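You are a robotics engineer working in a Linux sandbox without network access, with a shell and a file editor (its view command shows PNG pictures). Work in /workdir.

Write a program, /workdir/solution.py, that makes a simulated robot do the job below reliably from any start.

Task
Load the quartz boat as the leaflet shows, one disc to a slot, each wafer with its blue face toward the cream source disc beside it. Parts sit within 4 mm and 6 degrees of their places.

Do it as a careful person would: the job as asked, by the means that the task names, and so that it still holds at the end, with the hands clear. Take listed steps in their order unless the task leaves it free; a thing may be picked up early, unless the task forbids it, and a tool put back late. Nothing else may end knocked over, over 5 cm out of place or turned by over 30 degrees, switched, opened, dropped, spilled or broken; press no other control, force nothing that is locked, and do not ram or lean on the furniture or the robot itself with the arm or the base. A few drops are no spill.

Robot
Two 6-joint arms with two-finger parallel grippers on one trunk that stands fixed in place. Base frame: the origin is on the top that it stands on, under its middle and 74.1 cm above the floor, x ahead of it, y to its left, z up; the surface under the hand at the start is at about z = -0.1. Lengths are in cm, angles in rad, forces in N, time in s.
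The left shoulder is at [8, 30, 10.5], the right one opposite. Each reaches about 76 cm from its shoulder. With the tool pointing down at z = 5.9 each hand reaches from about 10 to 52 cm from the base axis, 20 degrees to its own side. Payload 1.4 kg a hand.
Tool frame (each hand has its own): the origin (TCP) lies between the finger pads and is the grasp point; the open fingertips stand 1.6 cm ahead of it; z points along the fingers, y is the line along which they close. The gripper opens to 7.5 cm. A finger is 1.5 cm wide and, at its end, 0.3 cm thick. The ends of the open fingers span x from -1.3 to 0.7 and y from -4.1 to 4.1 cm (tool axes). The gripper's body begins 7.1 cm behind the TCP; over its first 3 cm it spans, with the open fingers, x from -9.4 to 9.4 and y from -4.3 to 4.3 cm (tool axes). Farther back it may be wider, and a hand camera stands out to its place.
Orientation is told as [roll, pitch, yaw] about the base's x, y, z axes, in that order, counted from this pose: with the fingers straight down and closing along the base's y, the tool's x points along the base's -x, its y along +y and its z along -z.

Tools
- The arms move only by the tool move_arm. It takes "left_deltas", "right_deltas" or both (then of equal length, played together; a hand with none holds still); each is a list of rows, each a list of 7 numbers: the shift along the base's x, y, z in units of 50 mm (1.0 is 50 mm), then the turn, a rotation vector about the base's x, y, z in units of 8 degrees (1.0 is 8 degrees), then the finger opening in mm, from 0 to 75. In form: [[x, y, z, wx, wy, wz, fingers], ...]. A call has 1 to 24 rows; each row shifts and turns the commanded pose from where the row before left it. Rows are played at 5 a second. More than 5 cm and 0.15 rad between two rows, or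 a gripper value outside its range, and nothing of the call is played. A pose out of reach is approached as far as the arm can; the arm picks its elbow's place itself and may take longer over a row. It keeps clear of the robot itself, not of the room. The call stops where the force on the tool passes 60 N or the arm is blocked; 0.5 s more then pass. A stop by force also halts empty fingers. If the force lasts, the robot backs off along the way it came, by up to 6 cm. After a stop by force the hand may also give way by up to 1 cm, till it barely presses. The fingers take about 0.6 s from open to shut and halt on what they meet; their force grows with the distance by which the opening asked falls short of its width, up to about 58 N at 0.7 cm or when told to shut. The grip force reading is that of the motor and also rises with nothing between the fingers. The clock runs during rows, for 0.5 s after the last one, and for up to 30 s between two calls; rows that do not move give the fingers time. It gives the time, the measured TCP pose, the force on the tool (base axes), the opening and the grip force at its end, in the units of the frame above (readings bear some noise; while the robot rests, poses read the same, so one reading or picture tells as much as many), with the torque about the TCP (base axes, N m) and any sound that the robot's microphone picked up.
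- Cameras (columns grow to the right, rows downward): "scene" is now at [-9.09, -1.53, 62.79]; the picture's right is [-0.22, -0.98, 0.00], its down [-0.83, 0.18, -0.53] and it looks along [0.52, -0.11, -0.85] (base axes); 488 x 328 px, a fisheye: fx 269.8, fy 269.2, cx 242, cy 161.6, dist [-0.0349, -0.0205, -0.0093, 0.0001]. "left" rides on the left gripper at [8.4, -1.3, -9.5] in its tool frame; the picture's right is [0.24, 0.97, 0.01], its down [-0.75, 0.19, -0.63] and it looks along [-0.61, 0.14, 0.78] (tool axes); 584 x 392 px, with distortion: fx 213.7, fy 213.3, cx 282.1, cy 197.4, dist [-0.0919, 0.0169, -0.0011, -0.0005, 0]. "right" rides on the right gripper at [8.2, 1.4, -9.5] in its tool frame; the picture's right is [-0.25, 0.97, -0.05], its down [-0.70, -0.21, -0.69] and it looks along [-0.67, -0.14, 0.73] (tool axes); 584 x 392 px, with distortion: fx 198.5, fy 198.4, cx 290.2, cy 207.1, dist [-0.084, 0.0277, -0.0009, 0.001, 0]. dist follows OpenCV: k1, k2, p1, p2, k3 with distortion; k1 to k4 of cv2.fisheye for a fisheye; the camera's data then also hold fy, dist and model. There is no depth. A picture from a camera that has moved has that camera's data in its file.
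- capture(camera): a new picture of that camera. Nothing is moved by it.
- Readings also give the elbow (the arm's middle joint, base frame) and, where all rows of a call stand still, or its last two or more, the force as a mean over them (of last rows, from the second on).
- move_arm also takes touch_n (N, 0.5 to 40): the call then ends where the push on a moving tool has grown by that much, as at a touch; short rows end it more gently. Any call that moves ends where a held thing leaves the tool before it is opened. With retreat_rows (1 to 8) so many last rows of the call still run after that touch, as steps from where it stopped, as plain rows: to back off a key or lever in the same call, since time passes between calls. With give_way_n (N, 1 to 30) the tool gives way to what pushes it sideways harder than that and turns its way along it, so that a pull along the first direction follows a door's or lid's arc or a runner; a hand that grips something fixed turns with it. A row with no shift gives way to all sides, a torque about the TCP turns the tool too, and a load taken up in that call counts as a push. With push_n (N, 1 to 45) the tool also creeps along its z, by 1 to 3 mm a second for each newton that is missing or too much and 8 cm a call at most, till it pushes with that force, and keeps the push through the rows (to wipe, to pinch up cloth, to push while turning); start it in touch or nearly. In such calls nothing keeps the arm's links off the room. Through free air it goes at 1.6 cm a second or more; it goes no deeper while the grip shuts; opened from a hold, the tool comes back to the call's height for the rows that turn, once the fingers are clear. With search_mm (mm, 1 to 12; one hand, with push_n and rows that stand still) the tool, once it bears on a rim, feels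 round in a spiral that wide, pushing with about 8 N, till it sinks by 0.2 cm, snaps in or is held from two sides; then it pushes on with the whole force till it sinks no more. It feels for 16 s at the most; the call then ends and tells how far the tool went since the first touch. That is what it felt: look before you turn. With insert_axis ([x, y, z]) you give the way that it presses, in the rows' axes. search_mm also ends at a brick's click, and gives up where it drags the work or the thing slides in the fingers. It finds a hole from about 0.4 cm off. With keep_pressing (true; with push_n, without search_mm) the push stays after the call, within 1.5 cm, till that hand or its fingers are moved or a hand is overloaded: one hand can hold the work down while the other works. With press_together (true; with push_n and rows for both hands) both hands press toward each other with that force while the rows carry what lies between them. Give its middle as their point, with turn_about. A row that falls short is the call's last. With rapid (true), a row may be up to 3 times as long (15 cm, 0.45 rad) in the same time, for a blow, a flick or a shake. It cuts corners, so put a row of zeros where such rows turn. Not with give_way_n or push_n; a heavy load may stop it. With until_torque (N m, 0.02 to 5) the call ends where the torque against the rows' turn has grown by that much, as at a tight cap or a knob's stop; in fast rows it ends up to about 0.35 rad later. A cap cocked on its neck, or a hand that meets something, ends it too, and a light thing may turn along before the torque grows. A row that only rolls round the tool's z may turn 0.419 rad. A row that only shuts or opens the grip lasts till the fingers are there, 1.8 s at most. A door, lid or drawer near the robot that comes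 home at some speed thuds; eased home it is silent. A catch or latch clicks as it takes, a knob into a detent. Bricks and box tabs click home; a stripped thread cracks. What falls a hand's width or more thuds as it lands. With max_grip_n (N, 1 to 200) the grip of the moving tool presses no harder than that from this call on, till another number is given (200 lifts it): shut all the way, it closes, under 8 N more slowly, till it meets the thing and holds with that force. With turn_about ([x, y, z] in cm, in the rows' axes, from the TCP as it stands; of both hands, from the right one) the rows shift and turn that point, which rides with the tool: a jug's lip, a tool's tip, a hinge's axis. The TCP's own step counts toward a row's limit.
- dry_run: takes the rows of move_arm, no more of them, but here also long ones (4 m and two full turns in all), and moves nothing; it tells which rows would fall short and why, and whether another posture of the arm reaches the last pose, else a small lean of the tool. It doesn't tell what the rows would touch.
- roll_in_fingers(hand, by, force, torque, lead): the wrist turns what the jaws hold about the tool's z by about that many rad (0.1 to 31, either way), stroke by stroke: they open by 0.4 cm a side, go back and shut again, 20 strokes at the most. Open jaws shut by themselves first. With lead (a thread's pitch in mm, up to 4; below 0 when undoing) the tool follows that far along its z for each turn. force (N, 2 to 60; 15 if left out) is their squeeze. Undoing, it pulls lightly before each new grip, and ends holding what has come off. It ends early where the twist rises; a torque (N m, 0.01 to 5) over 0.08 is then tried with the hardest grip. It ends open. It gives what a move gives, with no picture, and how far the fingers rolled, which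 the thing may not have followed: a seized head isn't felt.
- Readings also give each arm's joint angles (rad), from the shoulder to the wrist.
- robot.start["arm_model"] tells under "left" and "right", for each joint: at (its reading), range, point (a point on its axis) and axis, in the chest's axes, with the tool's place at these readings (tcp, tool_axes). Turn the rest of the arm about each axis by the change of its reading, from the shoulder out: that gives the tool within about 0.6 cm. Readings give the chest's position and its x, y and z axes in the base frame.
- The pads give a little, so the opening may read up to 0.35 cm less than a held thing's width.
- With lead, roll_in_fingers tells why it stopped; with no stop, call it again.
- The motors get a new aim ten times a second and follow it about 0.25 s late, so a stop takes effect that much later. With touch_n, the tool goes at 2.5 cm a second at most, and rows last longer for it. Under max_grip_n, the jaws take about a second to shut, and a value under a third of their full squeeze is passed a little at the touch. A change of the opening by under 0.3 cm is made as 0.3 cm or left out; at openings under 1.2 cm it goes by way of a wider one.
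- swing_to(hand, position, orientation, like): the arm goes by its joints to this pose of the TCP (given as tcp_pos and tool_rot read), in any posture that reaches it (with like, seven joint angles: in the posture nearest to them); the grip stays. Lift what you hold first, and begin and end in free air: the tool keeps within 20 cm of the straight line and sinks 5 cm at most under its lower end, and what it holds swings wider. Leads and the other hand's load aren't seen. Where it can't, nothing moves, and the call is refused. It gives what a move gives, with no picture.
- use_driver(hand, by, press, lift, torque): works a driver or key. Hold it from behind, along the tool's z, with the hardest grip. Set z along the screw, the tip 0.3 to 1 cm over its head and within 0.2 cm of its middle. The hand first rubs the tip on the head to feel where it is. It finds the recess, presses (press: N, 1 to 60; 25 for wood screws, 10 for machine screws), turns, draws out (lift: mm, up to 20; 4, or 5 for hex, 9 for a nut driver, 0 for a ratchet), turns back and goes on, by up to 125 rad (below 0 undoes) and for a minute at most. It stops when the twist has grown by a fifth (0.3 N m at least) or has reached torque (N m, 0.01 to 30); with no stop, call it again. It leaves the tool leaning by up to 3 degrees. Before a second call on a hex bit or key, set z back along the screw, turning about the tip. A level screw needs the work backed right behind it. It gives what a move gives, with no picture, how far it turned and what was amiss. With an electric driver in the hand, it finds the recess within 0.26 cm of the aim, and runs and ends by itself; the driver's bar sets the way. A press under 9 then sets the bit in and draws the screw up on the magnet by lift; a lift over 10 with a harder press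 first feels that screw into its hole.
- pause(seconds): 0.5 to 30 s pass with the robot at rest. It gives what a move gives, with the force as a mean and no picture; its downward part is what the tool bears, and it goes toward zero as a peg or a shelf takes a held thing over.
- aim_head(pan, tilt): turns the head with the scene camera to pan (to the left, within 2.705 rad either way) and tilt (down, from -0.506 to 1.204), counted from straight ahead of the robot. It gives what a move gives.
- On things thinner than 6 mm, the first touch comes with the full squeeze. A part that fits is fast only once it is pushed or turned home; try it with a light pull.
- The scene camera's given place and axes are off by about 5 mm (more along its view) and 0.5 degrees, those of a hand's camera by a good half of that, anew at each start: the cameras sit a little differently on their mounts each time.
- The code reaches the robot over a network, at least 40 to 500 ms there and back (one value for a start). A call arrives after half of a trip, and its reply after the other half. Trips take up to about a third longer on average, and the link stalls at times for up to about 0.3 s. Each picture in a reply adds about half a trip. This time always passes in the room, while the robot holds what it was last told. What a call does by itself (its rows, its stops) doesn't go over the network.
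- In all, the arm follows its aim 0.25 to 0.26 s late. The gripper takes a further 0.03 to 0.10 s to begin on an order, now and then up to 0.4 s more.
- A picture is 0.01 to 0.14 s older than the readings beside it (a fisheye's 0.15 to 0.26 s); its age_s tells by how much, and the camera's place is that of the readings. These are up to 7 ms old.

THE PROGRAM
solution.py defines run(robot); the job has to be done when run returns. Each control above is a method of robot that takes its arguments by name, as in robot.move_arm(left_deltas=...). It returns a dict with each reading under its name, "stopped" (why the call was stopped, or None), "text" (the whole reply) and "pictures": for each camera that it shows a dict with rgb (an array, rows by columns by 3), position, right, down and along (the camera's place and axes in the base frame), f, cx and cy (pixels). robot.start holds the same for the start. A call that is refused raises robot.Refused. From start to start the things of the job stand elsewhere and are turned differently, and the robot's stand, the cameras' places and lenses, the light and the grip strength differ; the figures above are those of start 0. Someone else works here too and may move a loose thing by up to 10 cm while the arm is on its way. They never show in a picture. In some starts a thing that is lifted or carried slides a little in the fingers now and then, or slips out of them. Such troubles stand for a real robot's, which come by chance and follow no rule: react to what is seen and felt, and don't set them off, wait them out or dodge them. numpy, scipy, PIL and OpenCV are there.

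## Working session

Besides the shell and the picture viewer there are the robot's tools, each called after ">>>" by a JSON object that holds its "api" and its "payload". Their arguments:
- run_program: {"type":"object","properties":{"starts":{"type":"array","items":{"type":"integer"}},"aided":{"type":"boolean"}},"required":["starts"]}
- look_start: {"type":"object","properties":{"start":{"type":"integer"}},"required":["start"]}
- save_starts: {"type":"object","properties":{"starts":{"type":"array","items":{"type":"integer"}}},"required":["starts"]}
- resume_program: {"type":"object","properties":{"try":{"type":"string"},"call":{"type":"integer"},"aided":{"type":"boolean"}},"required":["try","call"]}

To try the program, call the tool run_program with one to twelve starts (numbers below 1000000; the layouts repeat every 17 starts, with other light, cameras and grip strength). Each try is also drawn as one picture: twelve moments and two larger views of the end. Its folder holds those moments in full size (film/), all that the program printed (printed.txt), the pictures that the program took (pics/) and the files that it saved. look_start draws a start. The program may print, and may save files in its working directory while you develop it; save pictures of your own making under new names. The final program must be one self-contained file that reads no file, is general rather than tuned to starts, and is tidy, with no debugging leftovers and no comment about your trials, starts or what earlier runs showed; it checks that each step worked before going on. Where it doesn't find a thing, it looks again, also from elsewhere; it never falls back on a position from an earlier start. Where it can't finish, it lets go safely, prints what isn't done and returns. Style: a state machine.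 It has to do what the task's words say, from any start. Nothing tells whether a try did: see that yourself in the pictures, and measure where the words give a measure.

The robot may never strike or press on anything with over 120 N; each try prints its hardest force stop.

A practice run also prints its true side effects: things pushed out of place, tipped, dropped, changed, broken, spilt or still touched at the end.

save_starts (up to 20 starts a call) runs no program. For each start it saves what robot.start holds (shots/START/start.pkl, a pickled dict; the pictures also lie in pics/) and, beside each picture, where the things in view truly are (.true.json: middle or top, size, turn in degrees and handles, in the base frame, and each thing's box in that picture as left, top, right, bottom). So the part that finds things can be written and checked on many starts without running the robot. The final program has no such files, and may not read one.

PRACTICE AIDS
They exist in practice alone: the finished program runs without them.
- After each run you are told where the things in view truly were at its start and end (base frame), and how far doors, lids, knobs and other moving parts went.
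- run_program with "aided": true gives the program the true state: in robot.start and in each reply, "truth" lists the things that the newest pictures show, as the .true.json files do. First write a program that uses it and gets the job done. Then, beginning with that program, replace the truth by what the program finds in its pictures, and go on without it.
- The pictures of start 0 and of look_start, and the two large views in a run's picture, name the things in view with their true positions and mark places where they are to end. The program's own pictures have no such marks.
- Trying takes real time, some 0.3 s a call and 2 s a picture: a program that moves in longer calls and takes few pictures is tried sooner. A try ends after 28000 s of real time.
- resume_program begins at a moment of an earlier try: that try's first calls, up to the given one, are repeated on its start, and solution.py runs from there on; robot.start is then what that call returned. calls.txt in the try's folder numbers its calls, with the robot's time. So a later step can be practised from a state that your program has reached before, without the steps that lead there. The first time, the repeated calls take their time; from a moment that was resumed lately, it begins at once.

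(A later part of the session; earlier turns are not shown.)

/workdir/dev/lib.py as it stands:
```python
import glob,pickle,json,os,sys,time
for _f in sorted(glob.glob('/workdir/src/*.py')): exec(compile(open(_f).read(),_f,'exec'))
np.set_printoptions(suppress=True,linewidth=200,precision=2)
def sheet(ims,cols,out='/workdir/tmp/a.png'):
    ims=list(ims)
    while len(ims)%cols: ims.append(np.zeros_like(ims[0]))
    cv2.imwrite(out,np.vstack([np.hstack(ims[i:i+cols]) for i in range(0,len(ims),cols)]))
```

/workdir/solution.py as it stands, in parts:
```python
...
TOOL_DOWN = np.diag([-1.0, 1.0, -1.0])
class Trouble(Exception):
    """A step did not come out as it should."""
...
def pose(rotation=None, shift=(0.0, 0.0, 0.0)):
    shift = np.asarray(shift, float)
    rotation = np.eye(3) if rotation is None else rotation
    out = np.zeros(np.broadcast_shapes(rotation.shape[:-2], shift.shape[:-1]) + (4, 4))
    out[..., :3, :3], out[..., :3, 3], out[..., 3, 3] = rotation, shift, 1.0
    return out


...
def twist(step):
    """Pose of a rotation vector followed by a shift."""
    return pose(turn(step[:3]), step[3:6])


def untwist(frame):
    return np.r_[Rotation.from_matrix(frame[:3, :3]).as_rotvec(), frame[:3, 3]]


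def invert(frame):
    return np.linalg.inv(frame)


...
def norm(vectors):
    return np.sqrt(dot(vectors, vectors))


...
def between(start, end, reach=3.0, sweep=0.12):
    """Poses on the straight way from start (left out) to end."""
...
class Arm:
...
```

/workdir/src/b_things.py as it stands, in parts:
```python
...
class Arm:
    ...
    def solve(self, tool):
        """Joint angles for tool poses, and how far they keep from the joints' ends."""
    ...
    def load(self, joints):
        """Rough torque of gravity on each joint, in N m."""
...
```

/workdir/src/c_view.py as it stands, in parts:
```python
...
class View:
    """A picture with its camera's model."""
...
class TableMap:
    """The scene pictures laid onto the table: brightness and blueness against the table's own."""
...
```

View /workdir/tmp/a.png

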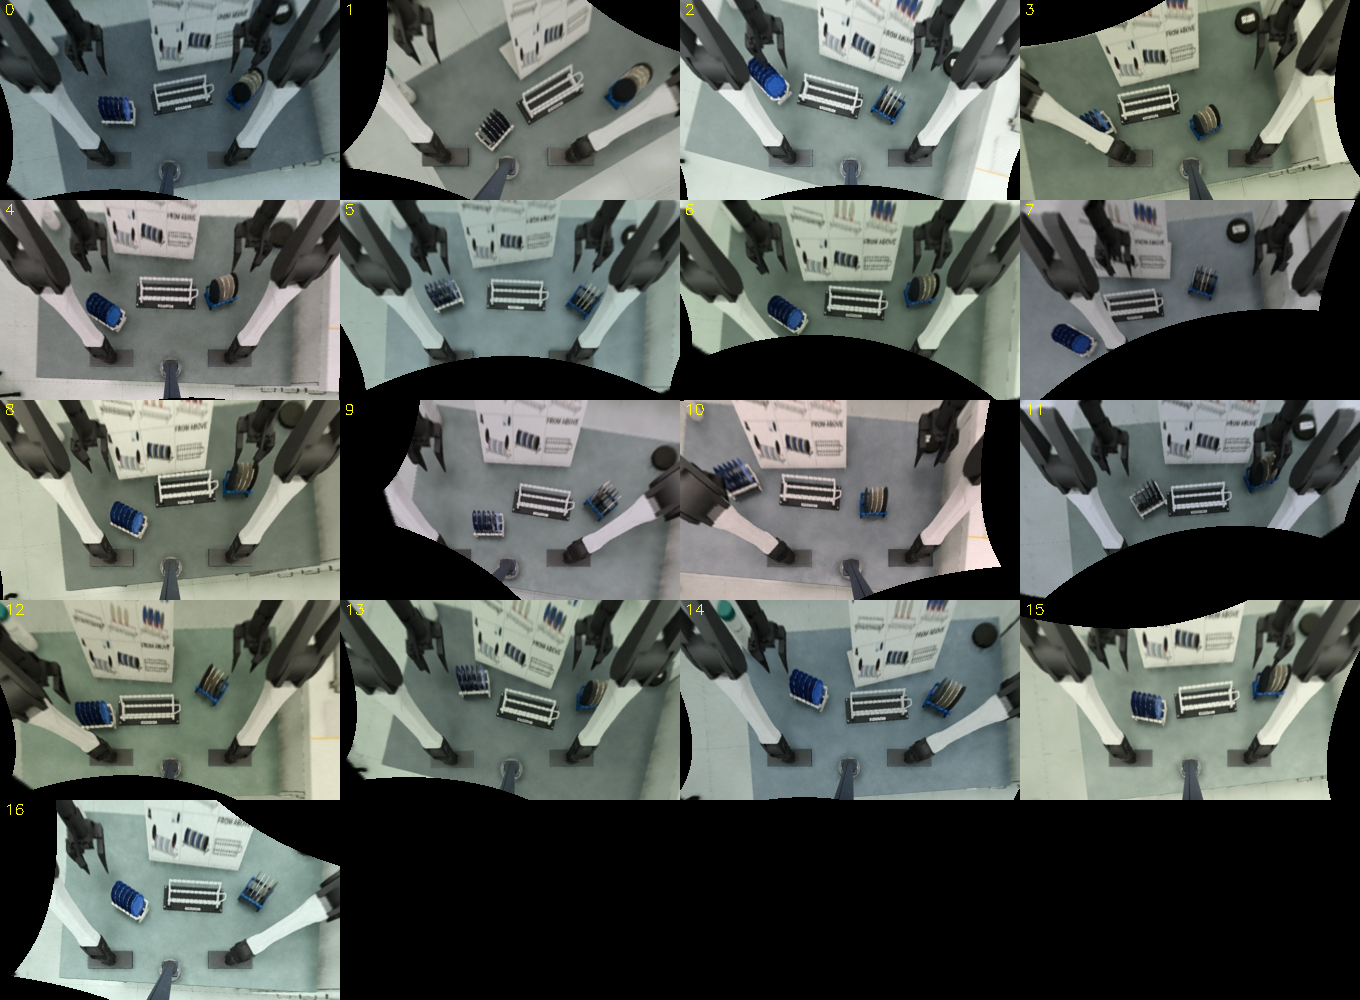

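```bash
cd /workdir && cat > src/e_hand.py <<'E'
# ---------------------------------------------------------------- the robot

class Belief:
    """Kalman filter over what the readings do not tell: the arms' errors and the things' places."""

    def __init__(self):
        self.mean, self.cov, self.spans = np.zeros(0), np.zeros((0, 0)), {}

    def __getitem__(self, key):
        return self.mean[self.spans[key]]

    def reset(self, key, mean, sigma):
        if key not in self.spans:
            self.spans[key] = slice(len(self.mean), len(self.mean) + len(sigma))
            self.mean, self.cov = np.pad(self.mean, (0, len(sigma))), np.pad(self.cov, (0, len(sigma)))
        self.loosen(key, sigma, keep=0.0)
        self.mean[self.spans[key]] = mean

    def loosen(self, key, sigma, keep=1.0):
        span, kept = self.spans[key], np.ones(len(self.mean))
        kept[span] = keep
        self.mean *= kept
        self.cov *= np.outer(kept, kept)
        self.cov[span, span] += np.diag(np.square(sigma))

    def expect(self, model, noise):
        """The pose that model() gives, its slopes by the unknowns, and its spread."""
        guess, slopes, step = model(), np.zeros((6, len(self.mean))), 1e-5
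        for i in range(len(self.mean)):
            self.mean[i] += step
            slopes[:, i] = untwist(invert(guess) @ model()) / step
            self.mean[i] -= step
        return guess, slopes, slopes @ self.cov @ slopes.T + np.diag(np.square(noise))

    def learn(self, model, noise, frame, spread):
        """Take in a picture's fit, which has narrowed the expected pose down to this frame and spread."""
        before = self.mean.copy()
        for _ in range(2):
            guess, slopes, expected = self.expect(model, noise)
            gain = np.linalg.solve(expected, slopes @ self.cov).T
            self.mean = before + gain @ (untwist(invert(guess) @ frame) + slopes @ (self.mean - before))
        self.cov -= gain @ (expected - spread) @ gain.T
        self.cov = (self.cov + self.cov.T) / 2


class Hand:
    """An arm with its gripper and camera: what it is told, what it reads and where it truly is."""
    REST = np.array([0.0, -0.8, 2.0, 0.1, 0.0, 0.0])
    PLAY = np.radians([0.18, 0.12, 0.12, 0.18, 0.18, 0.18])

    def __init__(self, robot, belief, name, base):
        self.robot, self.belief, self.name, self.arm = robot, belief, name, Arm(base)
        belief.reset((name, "offset"), 0.0, np.radians([1.8] * 6))
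        belief.reset((name, "sag"), np.radians([0.05, 0.05, 0.35, 0.4]), np.radians([0.05, 0.12, 0.2, 0.2]))
        belief.reset((name, "play"), 0.0, self.PLAY)
        belief.reset((name, "mount"), 0.0, [0.006, 0.006, 0.006, 0.25, 0.25, 0.45])
        self.reading = robot.start
        self.aim, self.opening = self.read_tool(), min(75.0, 10 * self.width())
        self.bracket = invert(self.aim) @ self.look().frame
        self.joints = self.arm.solve(self.aim)[0]
        self.load = self.arm.load(self.joints)
        self.disc = self.grasp = self.hold = None

    def read_tool(self):
        rotation = Rotation.from_euler("xyz", self.reading[self.name + "_tool_rot"]).as_matrix()
        return pose(rotation @ TOOL_DOWN, self.reading[self.name + "_tcp_pos"])

    def width(self):
        return self.reading[self.name + "_width"]

    def look(self):
        return View(self.robot.capture(camera=self.name)["pictures"][self.name])

    def error(self, load):
        """True joint angles less the read ones, without the play."""
        return self.belief[self.name, "offset"] + load * np.r_[0, self.belief[self.name, "sag"], 0]

    def posture(self):
        return self.joints + self.error(self.load) + self.belief[self.name, "play"]

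    def tool(self):
        return self.arm.tool(self.posture())

    def mount(self):
        return self.bracket @ twist(self.belief[self.name, "mount"])

    def camera(self):
        return self.tool() @ self.mount()

    def held(self):
        """Pose of the held disc in the tool's frame."""
        return twist(self.belief[self.name, "grip"]) @ self.hold

    def travel(self, postures, pace=0.1, opening=None):
        """Go through true postures, easing in and out, at about pace rad a row."""
        stops = np.array([self.arm.solve(self.aim)[0]] + [q - self.error(self.arm.load(q)) for q in postures])
        gone = np.r_[0, np.cumsum(abs(np.diff(stops, axis=0)).max(1) + 1e-9)]
        eased = gone[-1] * (1 - np.cos(np.linspace(0, np.pi, int(1.3 * gone[-1] / pace) + 3)[1:])) / 2
        path = np.stack([np.interp(eased, gone, joint) for joint in stops.T], -1)
        self.play(self.arm.tool(path), opening)

    def nudge(self, goal, reach=0.4, gain=1.0):
        """Move straight from where the tool truly is toward a pose nearby, by reach cm a row."""
        self.play(between(self.aim, self.aim @ twist(gain * untwist(invert(self.tool()) @ goal)), reach, reach / 20))

    def open(self, opening):
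        self.play([self.aim], opening)

    def shut(self):
        self.play([self.aim] * 3, 0.0, max_grip_n=GRIP_FORCE)

    def play(self, aims, opening=None, **options):
        self.opening = self.opening if opening is None else opening
        steps = [self.aim]
        for aim in aims:
            steps += between(steps[-1], aim, 4.5, 0.14)
        for first in range(0, len(steps) - 1, 24):
            part = steps[first:first + 25]
            rows = [[*(b - a)[:3, 3] / 5, *np.degrees(untwist(b @ invert(a))[:3]) / 8, self.opening]
                    for a, b in zip(part, part[1:])]
            self.note(self.robot.move_arm(**{self.name + "_deltas": np.array(rows).tolist()}, **options))
            self.aim = part[-1]
            halted = self.reading["stopped"] or next((key for key in self.reading if "out of reach" in key), None)
            if halted:
                self.aim = self.read_tool()
                raise Trouble(f"the {self.name} arm was halted ({halted})")

    def note(self, reading):
        self.reading = reading
        joints = self.arm.solve(self.read_tool())[0]
        keep = 0.85 * np.exp(-norm(joints - self.joints) / 0.5)
        self.belief.loosen((self.name, "play"), self.PLAY * np.sqrt(1 - keep ** 2), keep)
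        self.joints, self.load = joints, self.arm.load(joints)


E
cat > dev/wrap.py <<'E'

# ================= development wrapper
import pickle as _pk, time as _time
class _Rec:
    def __init__(s,robot):
        s._r=robot;s.start=robot.start;s.Refused=robot.Refused;s.log=[('start',{},s._slim(robot.start))]
    def _slim(s,o):
        o=dict(o);o['pictures']={k:{a:b for a,b in p.items() if a!='rgb'} for k,p in o.get('pictures',{}).items()};return o
    def __getattr__(s,n):
        def f(**kw):
            o=getattr(s._r,n)(**kw);s.log.append((n,kw,s._slim(o)));return o
        return f
_run=run
def run(robot):
    global _R
    _R=_Rec(robot)
    try: _run(_R)
    finally: _pk.dump(_R.log,open('log.pkl','wb'))
E
cat > dev/x_scene.py <<'E'
def run(robot):
    belief=Belief();H=[Hand(robot,belief,n,(6,y,10.5)) for n,y in(('left',30),('right',-30))]
    for h in H:
        h.travel([h.posture()+[0,-.25,0,0,0,0],np.r_[h.posture()[0],h.REST[1:]],h.REST])
    for pan in(.55,-.55,0): robot.aim_head(pan=pan,tilt=.98);robot.capture(camera='scene')
E
cat src/*.py dev/x_scene.py dev/wrap.py > solution.py; python -c "import solution"; df -h . | tail -1
```

```text
/dev/vda        252G  1.7G   80G   2% /
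```

>>> {"api": "run_program", "payload": {"starts": [0,1,2,3,4,5,6,7,8], "aided": true}}

```text
start 0: the program ran to its end; ended at 15 s after 10 calls; force stops 0; side effects: none; picture: runs/006_start0/film.png
truly, at the start (base frame, cm): carbide baffle middle [40.7, -38.0, 5.9], turned 48.0 degrees; device wafer middle [27.1, 18.6, 5.8], turned -1.0 degrees; source disc middle [39.2, -36.6, 5.9], turned 48.0 degrees; device wafer middle [27.1, 20.7, 5.8], turned -1.0 degrees; device wafer middle [27.2, 22.8, 5.8], turned -1.0 degrees; source disc middle [37.6, -35.2, 5.9], turned 48.0 degrees; device wafer middle [27.2, 24.8, 5.8], turned -1.0 degrees; device wafer middle [27.3, 26.9, 5.8], turned -1.0 degrees; source disc middle [36.0, -33.8, 5.9], turned 48.0 degrees; device wafer middle [27.3, 29.0, 5.8], turned -1.0 degrees; carbide baffle middle [34.5, -32.4, 5.9], turned 48.0 degrees; transfer cassette middle [37.6, -35.2, 2.3], turned -42.0 degrees; transfer cassette middle [27.2, 23.8, 2.3], turned -91.0 degrees; quartz boat middle [36.6, -7.4, 3.0], turned -79.0 degrees; leaflet middle [62.8, -12.9, 12.8], turned -80.0 degrees; swab tub middle [60.4, 57.4, 6.4], turned -137.0 degrees
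truly, at the end (base frame, cm): carbide baffle middle [40.7, -38.0, 5.9], turned 48.0 degrees; device wafer middle [27.1, 18.6, 5.8], turned -1.0 degrees; source disc middle [39.2, -36.6, 5.9], turned 48.0 degrees; device wafer middle [27.1, 20.7, 5.8], turned -1.0 degrees; device wafer middle [27.2, 22.8, 5.8], turned -1.0 degrees; source disc middle [37.6, -35.2, 5.9], turned 48.0 degrees; device wafer middle [27.2, 24.8, 5.8], turned -1.0 degrees; device wafer middle [27.3, 26.9, 5.8], turned -1.0 degrees; source disc middle [36.0, -33.8, 5.9], turned 48.0 degrees; device wafer middle [27.3, 29.0, 5.8], turned -1.0 degrees; carbide baffle middle [34.5, -32.4, 5.9], turned 48.0 degrees; transfer cassette middle [37.6, -35.2, 2.3], turned -42.0 degrees

start 1: the program ran to its end; ended at 21 s after 11 calls; force stops 0; side effects: none; picture: runs/006_start1/film.png
truly, at the start (base frame, cm): carbide baffle middle [38.1, -56.3, 5.2], turned 44.0 degrees; device wafer middle [20.6, 2.2, 5.1], turned 48.0 degrees; source disc middle [36.6, -54.8, 5.2], turned 44.0 degrees; device wafer middle [19.0, 3.6, 5.1], turned 48.0 degrees; device wafer middle [17.4, 5.0, 5.1], turned 48.0 degrees; source disc middle [35.1, -53.2, 5.2], turned 44.0 degrees; device wafer middle [15.8, 6.5, 5.1], turned 48.0 degrees; device wafer middle [14.2, 7.9, 5.1], turned 48.0 degrees; source disc middle [33.6, -51.7, 5.2], turned 44.0 degrees; device wafer middle [12.6, 9.3, 5.1], turned 48.0 degrees; carbide baffle middle [32.2, -50.1, 5.2], turned 43.0 degrees; swab tub middle [34.8, 47.1, 5.5], turned -69.0 degrees; transfer cassette middle [35.1, -53.2, 1.5], turned -46.0 degrees; transfer cassette middle [16.6, 5.7, 1.5], turned -42.0 degrees
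truly, at the end (base frame, cm): carbide baffle middle [38.1, -56.3, 5.2], turned 44.0 degrees; device wafer middle [20.6, 2.2, 5.1], turned 48.0 degrees; source disc middle [36.6, -54.8, 5.2], turned 44.0 degrees; device wafer middle [19.0, 3.6, 5.1], turned 48.0 degrees; device wafer middle [17.4, 5.0, 5.1], turned 48.0 degrees; source disc middle [35.1, -53.2, 5.2], turned 44.0 degrees; device wafer middle [15.8, 6.5, 5.1], turned 48.0 degrees; device wafer middle [14.2, 7.9, 5.1], turned 48.0 degrees; source disc middle [33.6, -51.7, 5.2], turned 44.0 degrees; device wafer middle [12.6, 9.3, 5.1], turned 48.0 degrees; carbide baffle middle [32.2, -50.1, 5.2], turned 43.0 degrees; swab tub middle [34.8, 47.1, 5.5], turned -69.0 degrees; quartz boat middle [34.5, -21.3, 2.3], turned -60.0 degrees

start 2: the program ran to its end; ended at 15 s after 10 calls; force stops 0; side effects: none; picture: runs/006_start2/film.png
truly, at the start (base frame, cm): carbide baffle middle [27.0, -21.5, 5.8], turned -32.0 degrees; device wafer middle [36.5, 33.4, 5.7], turned -48.0 degrees; source disc middle [28.1, -19.7, 5.8], turned -32.0 degrees; device wafer middle [38.1, 34.9, 5.7], turned -48.0 degrees; device wafer middle [39.7, 36.4, 5.7], turned -48.0 degrees; source disc middle [29.3, -17.8, 5.8], turned -32.0 degrees; device wafer middle [41.4, 37.9, 5.7], turned -48.0 degrees; device wafer middle [43.0, 39.4, 5.7], turned -48.0 degrees; source disc middle [30.4, -16.0, 5.8], turned -32.0 degrees; device wafer middle [44.6, 40.8, 5.7], turned -48.0 degrees; carbide baffle middle [31.6, -14.1, 5.8], turned -32.0 degrees; transfer cassette middle [40.6, 37.2, 2.0], turned -138.0 degrees; transfer cassette middle [29.3, -17.8, 2.0], turned -122.0 degrees; quartz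 boat middle [34.5, 8.3, 2.8], turned -105.0 degrees; wafer carrier middle [51.6, -52.6, 0.2], turned -102.0 degrees; leaflet middle [59.7, -8.2, 12.9], turned -109.0 degrees
truly, at the end (base frame, cm): carbide baffle middle [27.0, -21.5, 5.8], turned -32.0 degrees; device wafer middle [36.5, 33.4, 5.7], turned -48.0 degrees; source disc middle [28.1, -19.7, 5.8], turned -32.0 degrees; device wafer middle [38.1, 34.9, 5.7], turned -48.0 degrees; device wafer middle [39.7, 36.4, 5.7], turned -48.0 degrees; source disc middle [29.3, -17.8, 5.8], turned -32.0 degrees; device wafer middle [41.4, 37.9, 5.7], turned -48.0 degrees; device wafer middle [43.0, 39.4, 5.7], turned -48.0 degrees; source disc middle [30.4, -16.0, 5.8], turned -32.0 degrees; device wafer middle [44.6, 40.8, 5.7], turned -48.0 degrees; carbide baffle middle [31.6, -14.1, 5.8], turned -32.0 degrees

start 3: the program ran to its end; ended at 24 s after 11 calls; force stops 0; side effects: none; picture: runs/006_start3/film.png
truly, at the start (base frame, cm): carbide baffle middle [23.5, -10.4, 5.4], turned 32.0 degrees; device wafer middle [21.3, 40.1, 5.3], turned 26.0 degrees; source disc middle [22.4, -8.7, 5.4], turned 32.0 degrees; device wafer middle [20.4, 42.0, 5.3], turned 26.0 degrees; device wafer middle [19.5, 43.9, 5.3], turned 26.0 degrees; source disc middle [21.3, -6.9, 5.4], turned 32.0 degrees; device wafer middle [18.5, 45.7, 5.3], turned 26.0 degrees; device wafer middle [17.6, 47.6, 5.3], turned 26.0 degrees; source disc middle [20.2, -5.1, 5.4], turned 32.0 degrees; device wafer middle [16.7, 49.5, 5.3], turned 26.0 degrees; carbide baffle middle [19.1, -3.3, 5.4], turned 32.0 degrees; transfer cassette middle [19.0, 44.8, 1.7], turned -64.0 degrees; transfer cassette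 middle [21.3, -6.9, 1.7], turned -58.0 degrees; cleanroom wipe middle [36.0, -61.1, 11.4], its own corners [[41.5, -51.9, 11.4], [27.2, -55.6, 11.4], [30.6, -70.0, 11.4], [44.7, -66.1, 11.9]], 100% lying open; wafer carrier middle [73.5, -27.9, 0.1], turned -76.0 degrees; swab tub middle [52.5, 86.2, 6.2], turned -57.0 degrees
truly, at the end (base frame, cm): carbide baffle middle [23.5, -10.4, 5.4], turned 32.0 degrees; device wafer middle [21.3, 40.1, 5.3], turned 26.0 degrees; source disc middle [22.4, -8.7, 5.4], turned 32.0 degrees; device wafer middle [20.4, 42.0, 5.3], turned 26.0 degrees; device wafer middle [19.5, 43.9, 5.3], turned 26.0 degrees; source disc middle [21.3, -6.9, 5.4], turned 32.0 degrees; device wafer middle [18.5, 45.7, 5.3], turned 26.0 degrees; device wafer middle [17.6, 47.6, 5.3], turned 26.0 degrees; source disc middle [20.2, -5.1, 5.4], turned 32.0 degrees; device wafer middle [16.7, 49.5, 5.3], turned 26.0 degrees; carbide baffle middle [19.1, -3.3, 5.4], turned 32.0 degrees; cleanroom wipe middle [36.0, -61.1, 11.4], its own corners [[41.5, -51.9, 11.4], [27.2, -55.6, 11.4], [30.6, -70.0, 11.4], [44.7, -66.1, 11.9]], 100% lying open; quartz boat middle [31.3, 19.3, 2.5], turned -79.0 degrees

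start 4: the program ran to its end; ended at 16 s after 10 calls; force stops 0; side effects: none; picture: runs/006_start4/film.png
truly, at the start (base frame, cm): 
truly, at the end (base frame, cm): carbide baffle middle [37.3, -28.1, 5.7], turned 20.0 degrees; device wafer middle [23.3, 25.9, 5.6], turned -33.0 degrees; source disc middle [36.6, -26.1, 5.7], turned 20.0 degrees; device wafer middle [24.5, 27.7, 5.6], turned -33.0 degrees; device wafer middle [25.6, 29.4, 5.6], turned -33.0 degrees; source disc middle [35.8, -24.1, 5.7], turned 20.0 degrees; device wafer middle [26.8, 31.2, 5.6], turned -33.0 degrees; device wafer middle [27.9, 33.0, 5.6], turned -33.0 degrees; source disc middle [35.1, -22.1, 5.7], turned 20.0 degrees; device wafer middle [29.1, 34.8, 5.6], turned -33.0 degrees; carbide baffle middle [34.4, -20.2, 5.7], turned 20.0 degrees; transfer cassette middle [35.8, -24.1, 2.0], turned -70.0 degrees

start 5: the program ran to its end; ended at 18 s after 10 calls; force stops 0; side effects: none; picture: runs/006_start5/film.png
truly, at the start (base frame, cm): carbide baffle middle [30.1, -37.7, 5.0], turned -35.0 degrees; device wafer middle [36.8, 26.3, 4.9], turned 21.0 degrees; source disc middle [31.3, -36.0, 5.0], turned -35.0 degrees; device wafer middle [36.1, 28.3, 4.9], turned 21.0 degrees; device wafer middle [35.4, 30.2, 4.9], turned 21.0 degrees; source disc middle [32.4, -34.3, 5.0], turned -35.0 degrees; device wafer middle [34.6, 32.1, 4.9], turned 21.0 degrees; device wafer middle [33.9, 34.1, 4.9], turned 21.0 degrees; source disc middle [33.6, -32.6, 5.0], turned -35.0 degrees; device wafer middle [33.2, 36.0, 4.9], turned 21.0 degrees; carbide baffle middle [34.8, -30.9, 5.0], turned -35.0 degrees; transfer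 cassette middle [35.0, 31.1, 1.4], turned -69.0 degrees; transfer cassette middle [32.4, -34.3, 1.4], turned -125.0 degrees; quartz boat middle [36.3, -4.2, 2.2], turned -93.0 degrees; leaflet middle [63.1, 0.3, 11.6], turned -82.0 degrees; wafer carrier middle [65.9, -60.2, -0.2], turned -90.0 degrees
truly, at the end (base frame, cm): carbide baffle middle [30.1, -37.7, 5.0], turned -35.0 degrees; device wafer middle [36.8, 26.3, 4.9], turned 21.0 degrees; source disc middle [31.3, -36.0, 5.0], turned -35.0 degrees; device wafer middle [36.1, 28.3, 4.9], turned 21.0 degrees; device wafer middle [35.4, 30.2, 4.9], turned 21.0 degrees; source disc middle [32.4, -34.3, 5.0], turned -35.0 degrees; device wafer middle [34.6, 32.1, 4.9], turned 21.0 degrees; device wafer middle [33.9, 34.1, 4.9], turned 21.0 degrees; source disc middle [33.6, -32.6, 5.0], turned -35.0 degrees; device wafer middle [33.2, 36.0, 4.9], turned 21.0 degrees; transfer cassette middle [32.4, -34.3, 1.4], turned -125.0 degrees; transfer cassette middle [35.0, 31.1, 1.4], turned -69.0 degrees

start 6: the program ran to its end; ended at 15 s after 10 calls; force stops 0; side effects: none; picture: runs/006_start6/film.png
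truly, at the start (base frame, cm): carbide baffle middle [37.8, -37.3, 5.2], turned 12.0 degrees; device wafer middle [22.7, 24.4, 5.1], turned -34.0 degrees; source disc middle [37.4, -35.2, 5.2], turned 12.0 degrees; device wafer middle [23.9, 26.2, 5.1], turned -34.0 degrees; device wafer middle [25.1, 27.9, 5.1], turned -34.0 degrees; source disc middle [37.0, -33.1, 5.2], turned 12.0 degrees; device wafer middle [26.3, 29.7, 5.1], turned -34.0 degrees; device wafer middle [27.4, 31.4, 5.1], turned -34.0 degrees; source disc middle [36.5, -31.1, 5.2], turned 12.0 degrees; device wafer middle [28.6, 33.2, 5.1], turned -34.0 degrees; carbide baffle middle [36.1, -29.0, 5.2], turned 12.0 degrees; transfer cassette middle [37.0, -33.1, 1.6], turned -78.0 degrees; transfer cassette middle [25.6, 28.8, 1.6], turned -124.0 degrees; quartz boat middle [32.4, -3.8, 2.3], turned -95.0 degrees; leaflet middle [54.7, 1.4, 12.7], turned -90.0 degrees; wafer carrier middle [59.8, -60.9, -0.1], turned -92.0 degrees
truly, at the end (base frame, cm): carbide baffle middle [37.8, -37.3, 5.2], turned 12.0 degrees; device wafer middle [22.7, 24.4, 5.1], turned -34.0 degrees; source disc middle [37.4, -35.2, 5.2], turned 12.0 degrees; device wafer middle [23.9, 26.2, 5.1], turned -34.0 degrees; device wafer middle [25.1, 27.9, 5.1], turned -34.0 degrees; source disc middle [37.0, -33.1, 5.2], turned 12.0 degrees; device wafer middle [26.3, 29.7, 5.1], turned -34.0 degrees; device wafer middle [27.4, 31.4, 5.1], turned -34.0 degrees; source disc middle [36.5, -31.1, 5.2], turned 12.0 degrees; device wafer middle [28.6, 33.2, 5.1], turned -34.0 degrees; carbide baffle middle [36.1, -29.0, 5.2], turned 12.0 degrees; transfer cassette middle [37.0, -33.1, 1.6], turned -78.0 degrees

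start 7: the program ran to its end; ended at 20 s after 10 calls; force stops 0; side effects: none; picture: runs/006_start7/film.png
truly, at the start (base frame, cm): carbide baffle middle [39.7, -9.5, 5.9], turned 163.0 degrees; device wafer middle [11.1, 49.5, 5.8], turned -29.0 degrees; source disc middle [40.3, -7.5, 5.9], turned 163.0 degrees; device wafer middle [12.1, 51.3, 5.8], turned -29.0 degrees; device wafer middle [13.0, 53.1, 5.8], turned -29.0 degrees; source disc middle [40.9, -5.6, 5.9], turned 163.0 degrees; device wafer middle [14.0, 54.9, 5.8], turned -29.0 degrees; device wafer middle [15.0, 56.7, 5.8], turned -29.0 degrees; source disc middle [42.2, -1.7, 5.9], turned 163.0 degrees; device wafer middle [16.0, 58.5, 5.8], turned -29.0 degrees; carbide baffle middle [41.6, -3.6, 5.9], turned 163.0 degrees; quartz boat middle [31.3, 26.7, 3.1], turned -83.0 degrees; leaflet middle [55.8, 30.2, 12.7], turned -92.0 degrees; transfer cassette middle [40.9, -5.6, 2.3], turned -107.0 degrees; cleanroom wipe middle [30.0, -53.9, 12.0], its own corners [[36.2, -45.1, 12.0], [21.7, -47.8, 12.1], [24.0, -62.3, 12.0], [38.4, -59.5, 12.6]], 100% lying open; wafer carrier middle [69.9, -23.5, 0.7], turned -80.0 degrees
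truly, at the end (base frame, cm): carbide baffle middle [39.7, -9.5, 5.9], turned 163.0 degrees; device wafer middle [11.1, 49.5, 5.8], turned -29.0 degrees; source disc middle [40.3, -7.5, 5.9], turned 163.0 degrees; device wafer middle [12.1, 51.3, 5.8], turned -29.0 degrees; device wafer middle [13.0, 53.1, 5.8], turned -29.0 degrees; source disc middle [40.9, -5.6, 5.9], turned 163.0 degrees; device wafer middle [14.0, 54.9, 5.8], turned -29.0 degrees; device wafer middle [15.0, 56.7, 5.8], turned -29.0 degrees; source disc middle [42.2, -1.7, 5.9], turned 163.0 degrees; device wafer middle [16.0, 58.5, 5.8], turned -29.0 degrees; carbide baffle middle [41.6, -3.6, 5.9], turned 163.0 degrees; cleanroom wipe middle [30.0, -53.9, 12.0], its own corners [[36.2, -45.1, 12.0], [21.7, -47.8, 12.1], [24.0, -62.3, 12.0], [38.4, -59.5, 12.6]], 100% lying open; quartz boat middle [31.3, 26.7, 3.1], turned -83.0 degrees

start 8: the program ran to its end; ended at 21 s after 10 calls; force stops 0; side effects: none; picture: runs/006_start8/film.png
truly, at the start (base frame, cm): carbide baffle middle [40.3, -36.5, 5.2], turned 0.0 degrees; device wafer middle [19.9, 15.1, 5.1], turned -27.0 degrees; source disc middle [40.3, -34.4, 5.2], turned 0.0 degrees; device wafer middle [20.8, 17.0, 5.1], turned -27.0 degrees; device wafer middle [21.8, 18.9, 5.1], turned -27.0 degrees; source disc middle [40.3, -32.3, 5.2], turned 0.0 degrees; device wafer middle [22.8, 20.8, 5.1], turned -27.0 degrees; device wafer middle [23.7, 22.7, 5.1], turned -27.0 degrees; source disc middle [40.3, -30.1, 5.2], turned 0.0 degrees; device wafer middle [24.7, 24.6, 5.1], turned -27.0 degrees; carbide baffle middle [40.3, -28.0, 5.2], turned 0.0 degrees; transfer cassette middle [40.3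, -32.3, 1.5], turned -90.0 degrees; transfer cassette middle [22.3, 19.8, 1.5], turned -117.0 degrees; quartz boat middle [38.6, -8.5, 2.2], turned -84.0 degrees; leaflet middle [57.4, 5.7, 12.7], turned -83.0 degrees; swab tub middle [66.9, 56.4, 6.4], turned -120.0 degrees
truly, at the end (base frame, cm): carbide baffle middle [40.3, -36.5, 5.2], turned 0.0 degrees; device wafer middle [19.9, 15.1, 5.1], turned -27.0 degrees; source disc middle [40.3, -34.4, 5.2], turned 0.0 degrees; device wafer middle [20.8, 17.0, 5.1], turned -27.0 degrees; device wafer middle [21.8, 18.9, 5.1], turned -27.0 degrees; source disc middle [40.3, -32.3, 5.2], turned 0.0 degrees; device wafer middle [22.8, 20.8, 5.1], turned -27.0 degrees; device wafer middle [23.7, 22.7, 5.1], turned -27.0 degrees; source disc middle [40.3, -30.1, 5.2], turned 0.0 degrees; device wafer middle [24.7, 24.6, 5.1], turned -27.0 degrees; carbide baffle middle [40.3, -28.0, 5.2], turned 0.0 degrees
```

```bash
cd /workdir && export OMP_NUM_THREADS=1 OPENBLAS_NUM_THREADS=1 && ls runs/006_start1/pics && cat runs/006_start1/calls.txt | cut -c1-100 && cat >> dev/lib.py <<'E'
def load(run):
    d=sorted(glob.glob(f'/workdir/runs/{run}'))[0];log=pickle.load(open(d+'/log.pkl','rb'))
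    for i,(n,kw,o) in enumerate(log):
        for k,p in o.get('pictures',{}).items():
            if 'rgb' not in p: p['rgb']=cv2.imread(f'{d}/pics/{i:03d}_{k}.png')[:,:,::-1]
    return log
def layout(log):
    L={}
    for n,kw,o in log:
        for t in o.get('truth') or []:
            y=np.radians(t.get('yaw',0))
            if t['name']=='quartz boat': s=t['size'][0]/29.3;L['s']=s;L.setdefault('boat',(t['centre'][0]-1.62*s*np.cos(y),t['centre'][1]-1.62*s*np.sin(y),t['yaw']))
            if t['name']=='transfer cassette': L.setdefault('w' if t['size'][0]/t['size'][1]>1.25 else 'b',(*t['centre'][:2],t['yaw']));L['z']=t['foot_top_z'][0]
            if t['name']=='leaflet': L['leaflet']=(t['centre'][0]+t['size'][1]/2*np.sin(y),t['centre'][1]-t['size'][1]/2*np.cos(y),t['yaw']);L['lw']=t['size'][0]
    return L
E
cat > dev/t_rect.py <<'E'
exec(open('dev/lib.py').read())
LAY=pickle.load(open('tmp/lay.pkl','rb'));ims=[]
for s in range(9):
    log=load(f'006_start{s}');LAY[s].update(layout(log))
    V=[View(o['pictures']['scene']) for n,kw,o in log if kw.get('camera')=='scene']
    m=TableMap(V,-.5,.96);im=m.image[::-1,::-1]
    ims.append(np.clip(np.dstack([im[...,0]+im[...,1],im[...,0],im[...,0]-im[...,1]])*200+128,0,255).astype(np.uint8))
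    print(s,'leaflet' in LAY[s],log[-2][2]['left_joint angles'],log[-2][2]['right_joint angles'])
pickle.dump(LAY,open('tmp/lay.pkl','wb'))
sheet(ims,3)
E
python dev/t_rect.py
```

```text
000_left.json
000_left.png
000_right.json
000_right.png
000_scene.json
000_scene.png
001_left.json
001_left.png
002_right.json
002_right.png
010_scene.json
010_scene.png
012_scene.json
012_scene.png
014_scene.json
014_scene.png
1 0.1 s capture
2 0.2 s capture
3 5.3 s move_arm
4 10.8 s move_arm
5 15.3 s move_arm
6 17.2 s aim_head
7 17.3 s capture
8 19.1 s aim_head
9 19.2 s capture
10 20.8 s aim_head
11 20.9 s capture[ WARN:0@0.222] global loadsave.cpp:275 findDecoder imread_('/workdir/runs/006_start0/pics/006_scene.png'): can't open/read file: check file path/integrity
Traceback (most recent call last):
  File "/workdir/dev/t_rect.py", line 4, in <module>
    log=load(f'006_start{s}');LAY[s].update(layout(log))
  File "<string>", line 12, in load
TypeError: 'NoneType' object is not subscriptable
```

View /workdir/tmp/a.png

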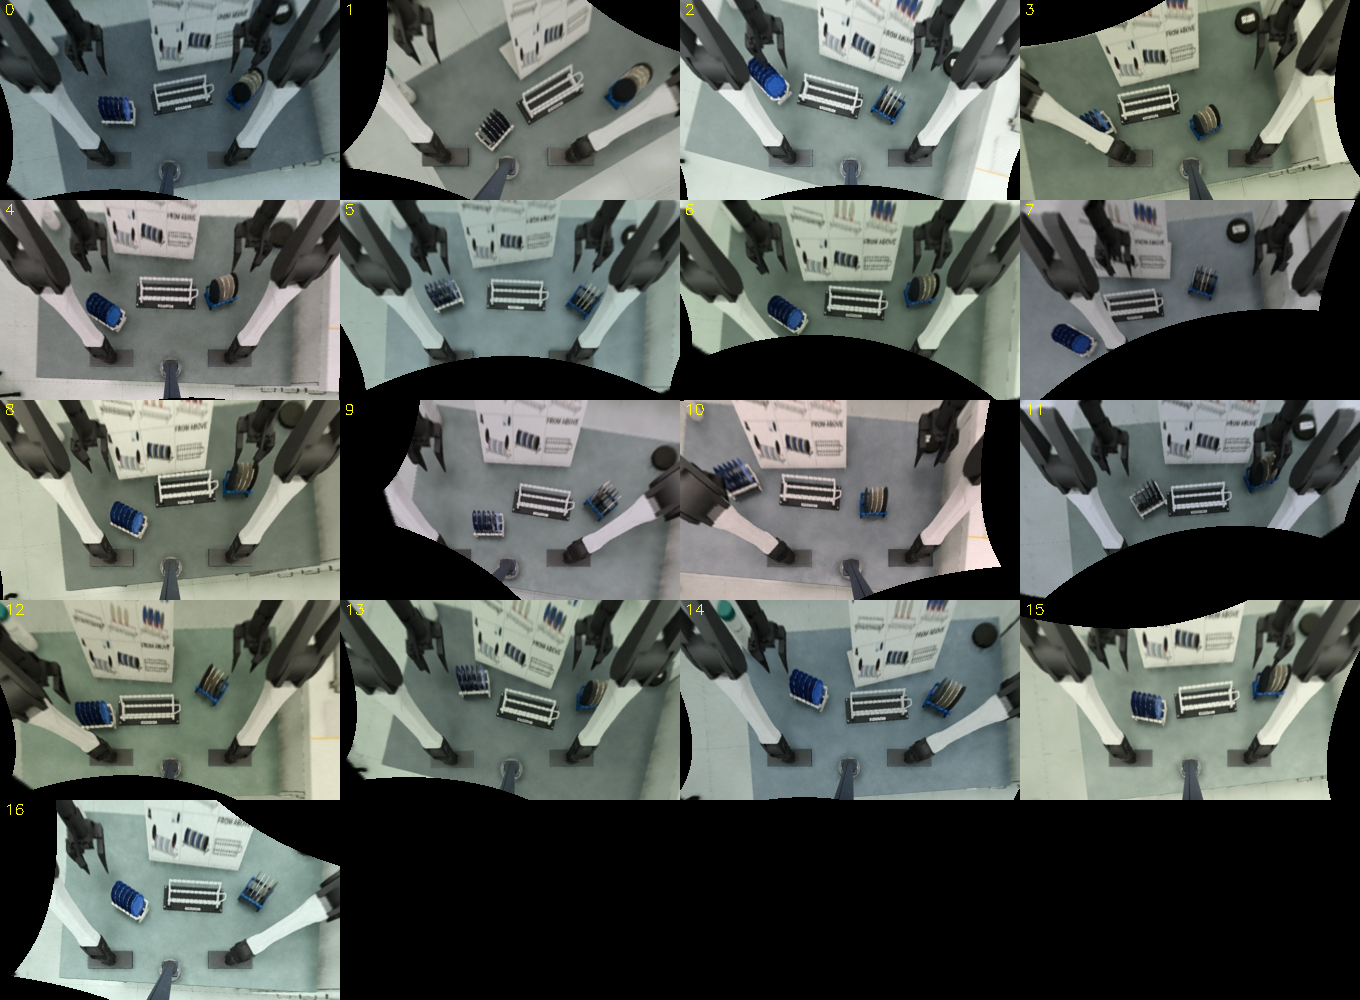

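```bash
cd /workdir && export OMP_NUM_THREADS=1 OPENBLAS_NUM_THREADS=1 && rm tmp/a.png; python - <<'E'
s=open('dev/lib.py').read()
s=s.replace("""    for i,(n,kw,o) in enumerate(log):
        for k,p in o.get('pictures',{}).items():
            if 'rgb' not in p: p['rgb']=cv2.imread(f'{d}/pics/{i:03d}_{k}.png')[:,:,::-1]""","""    F={k:iter(sorted(glob.glob(f'{d}/pics/*_{k}.png'),key=lambda f:int(os.path.basename(f).split('_')[0]))) for k in('left','right','scene')}
    for i,(n,kw,o) in enumerate(log):
        for k,p in o.get('pictures',{}).items():
            if 'rgb' not in p: p['file']=next(F[k]);p['rgb']=cv2.imread(p['file'])[:,:,::-1]""")
open('dev/lib.py','w').write(s)
E
python dev/t_rect.py
```

```text
0 True [0.009, -0.799, 0.0, 1.991, 0.101, 1.578, -0.002] [-0.002, -0.799, 0.0, 1.991, 0.098, 1.571, 0.0]
1 False [0.01, -0.799, 0.0, 1.995, 0.093, 1.583, -0.003] [0.0, -0.799, 0.0, 1.997, 0.091, 1.573, 0.0]
2 True [0.005, -0.798, 0.0, 1.993, 0.094, 1.576, -0.005] [-0.005, -0.796, 0.0, 1.993, 0.094, 1.562, 0.002]
3 False [-0.005, -0.799, 0.0, 1.995, 0.093, 1.566, 0.003] [0.002, -0.798, 0.0, 1.993, 0.096, 1.569, 0.0]
4 False [0.009, -0.799, 0.0, 1.993, 0.091, 1.581, -0.005] [0.002, -0.798, 0.0, 1.995, 0.093, 1.571, 0.0]
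5 True [-0.003, -0.801, 0.0, 1.997, 0.093, 1.567, 0.0] [-0.007, -0.799, 0.0, 1.991, 0.098, 1.562, 0.005]
6 True [-0.007, -0.796, 0.0, 1.99, 0.096, 1.564, 0.003] [0.007, -0.799, 0.0, 1.995, 0.093, 1.58, 0.003]
7 True [-0.003, -0.798, 0.0, 1.995, 0.091, 1.564, 0.003] [0.005, -0.798, 0.0, 1.993, 0.094, 1.578, -0.002]
8 True [0.002, -0.801, 0.0, 1.997, 0.093, 1.571, 0.002] [0.003, -0.801, 0.0, 1.995, 0.098, 1.574, -0.003]
```

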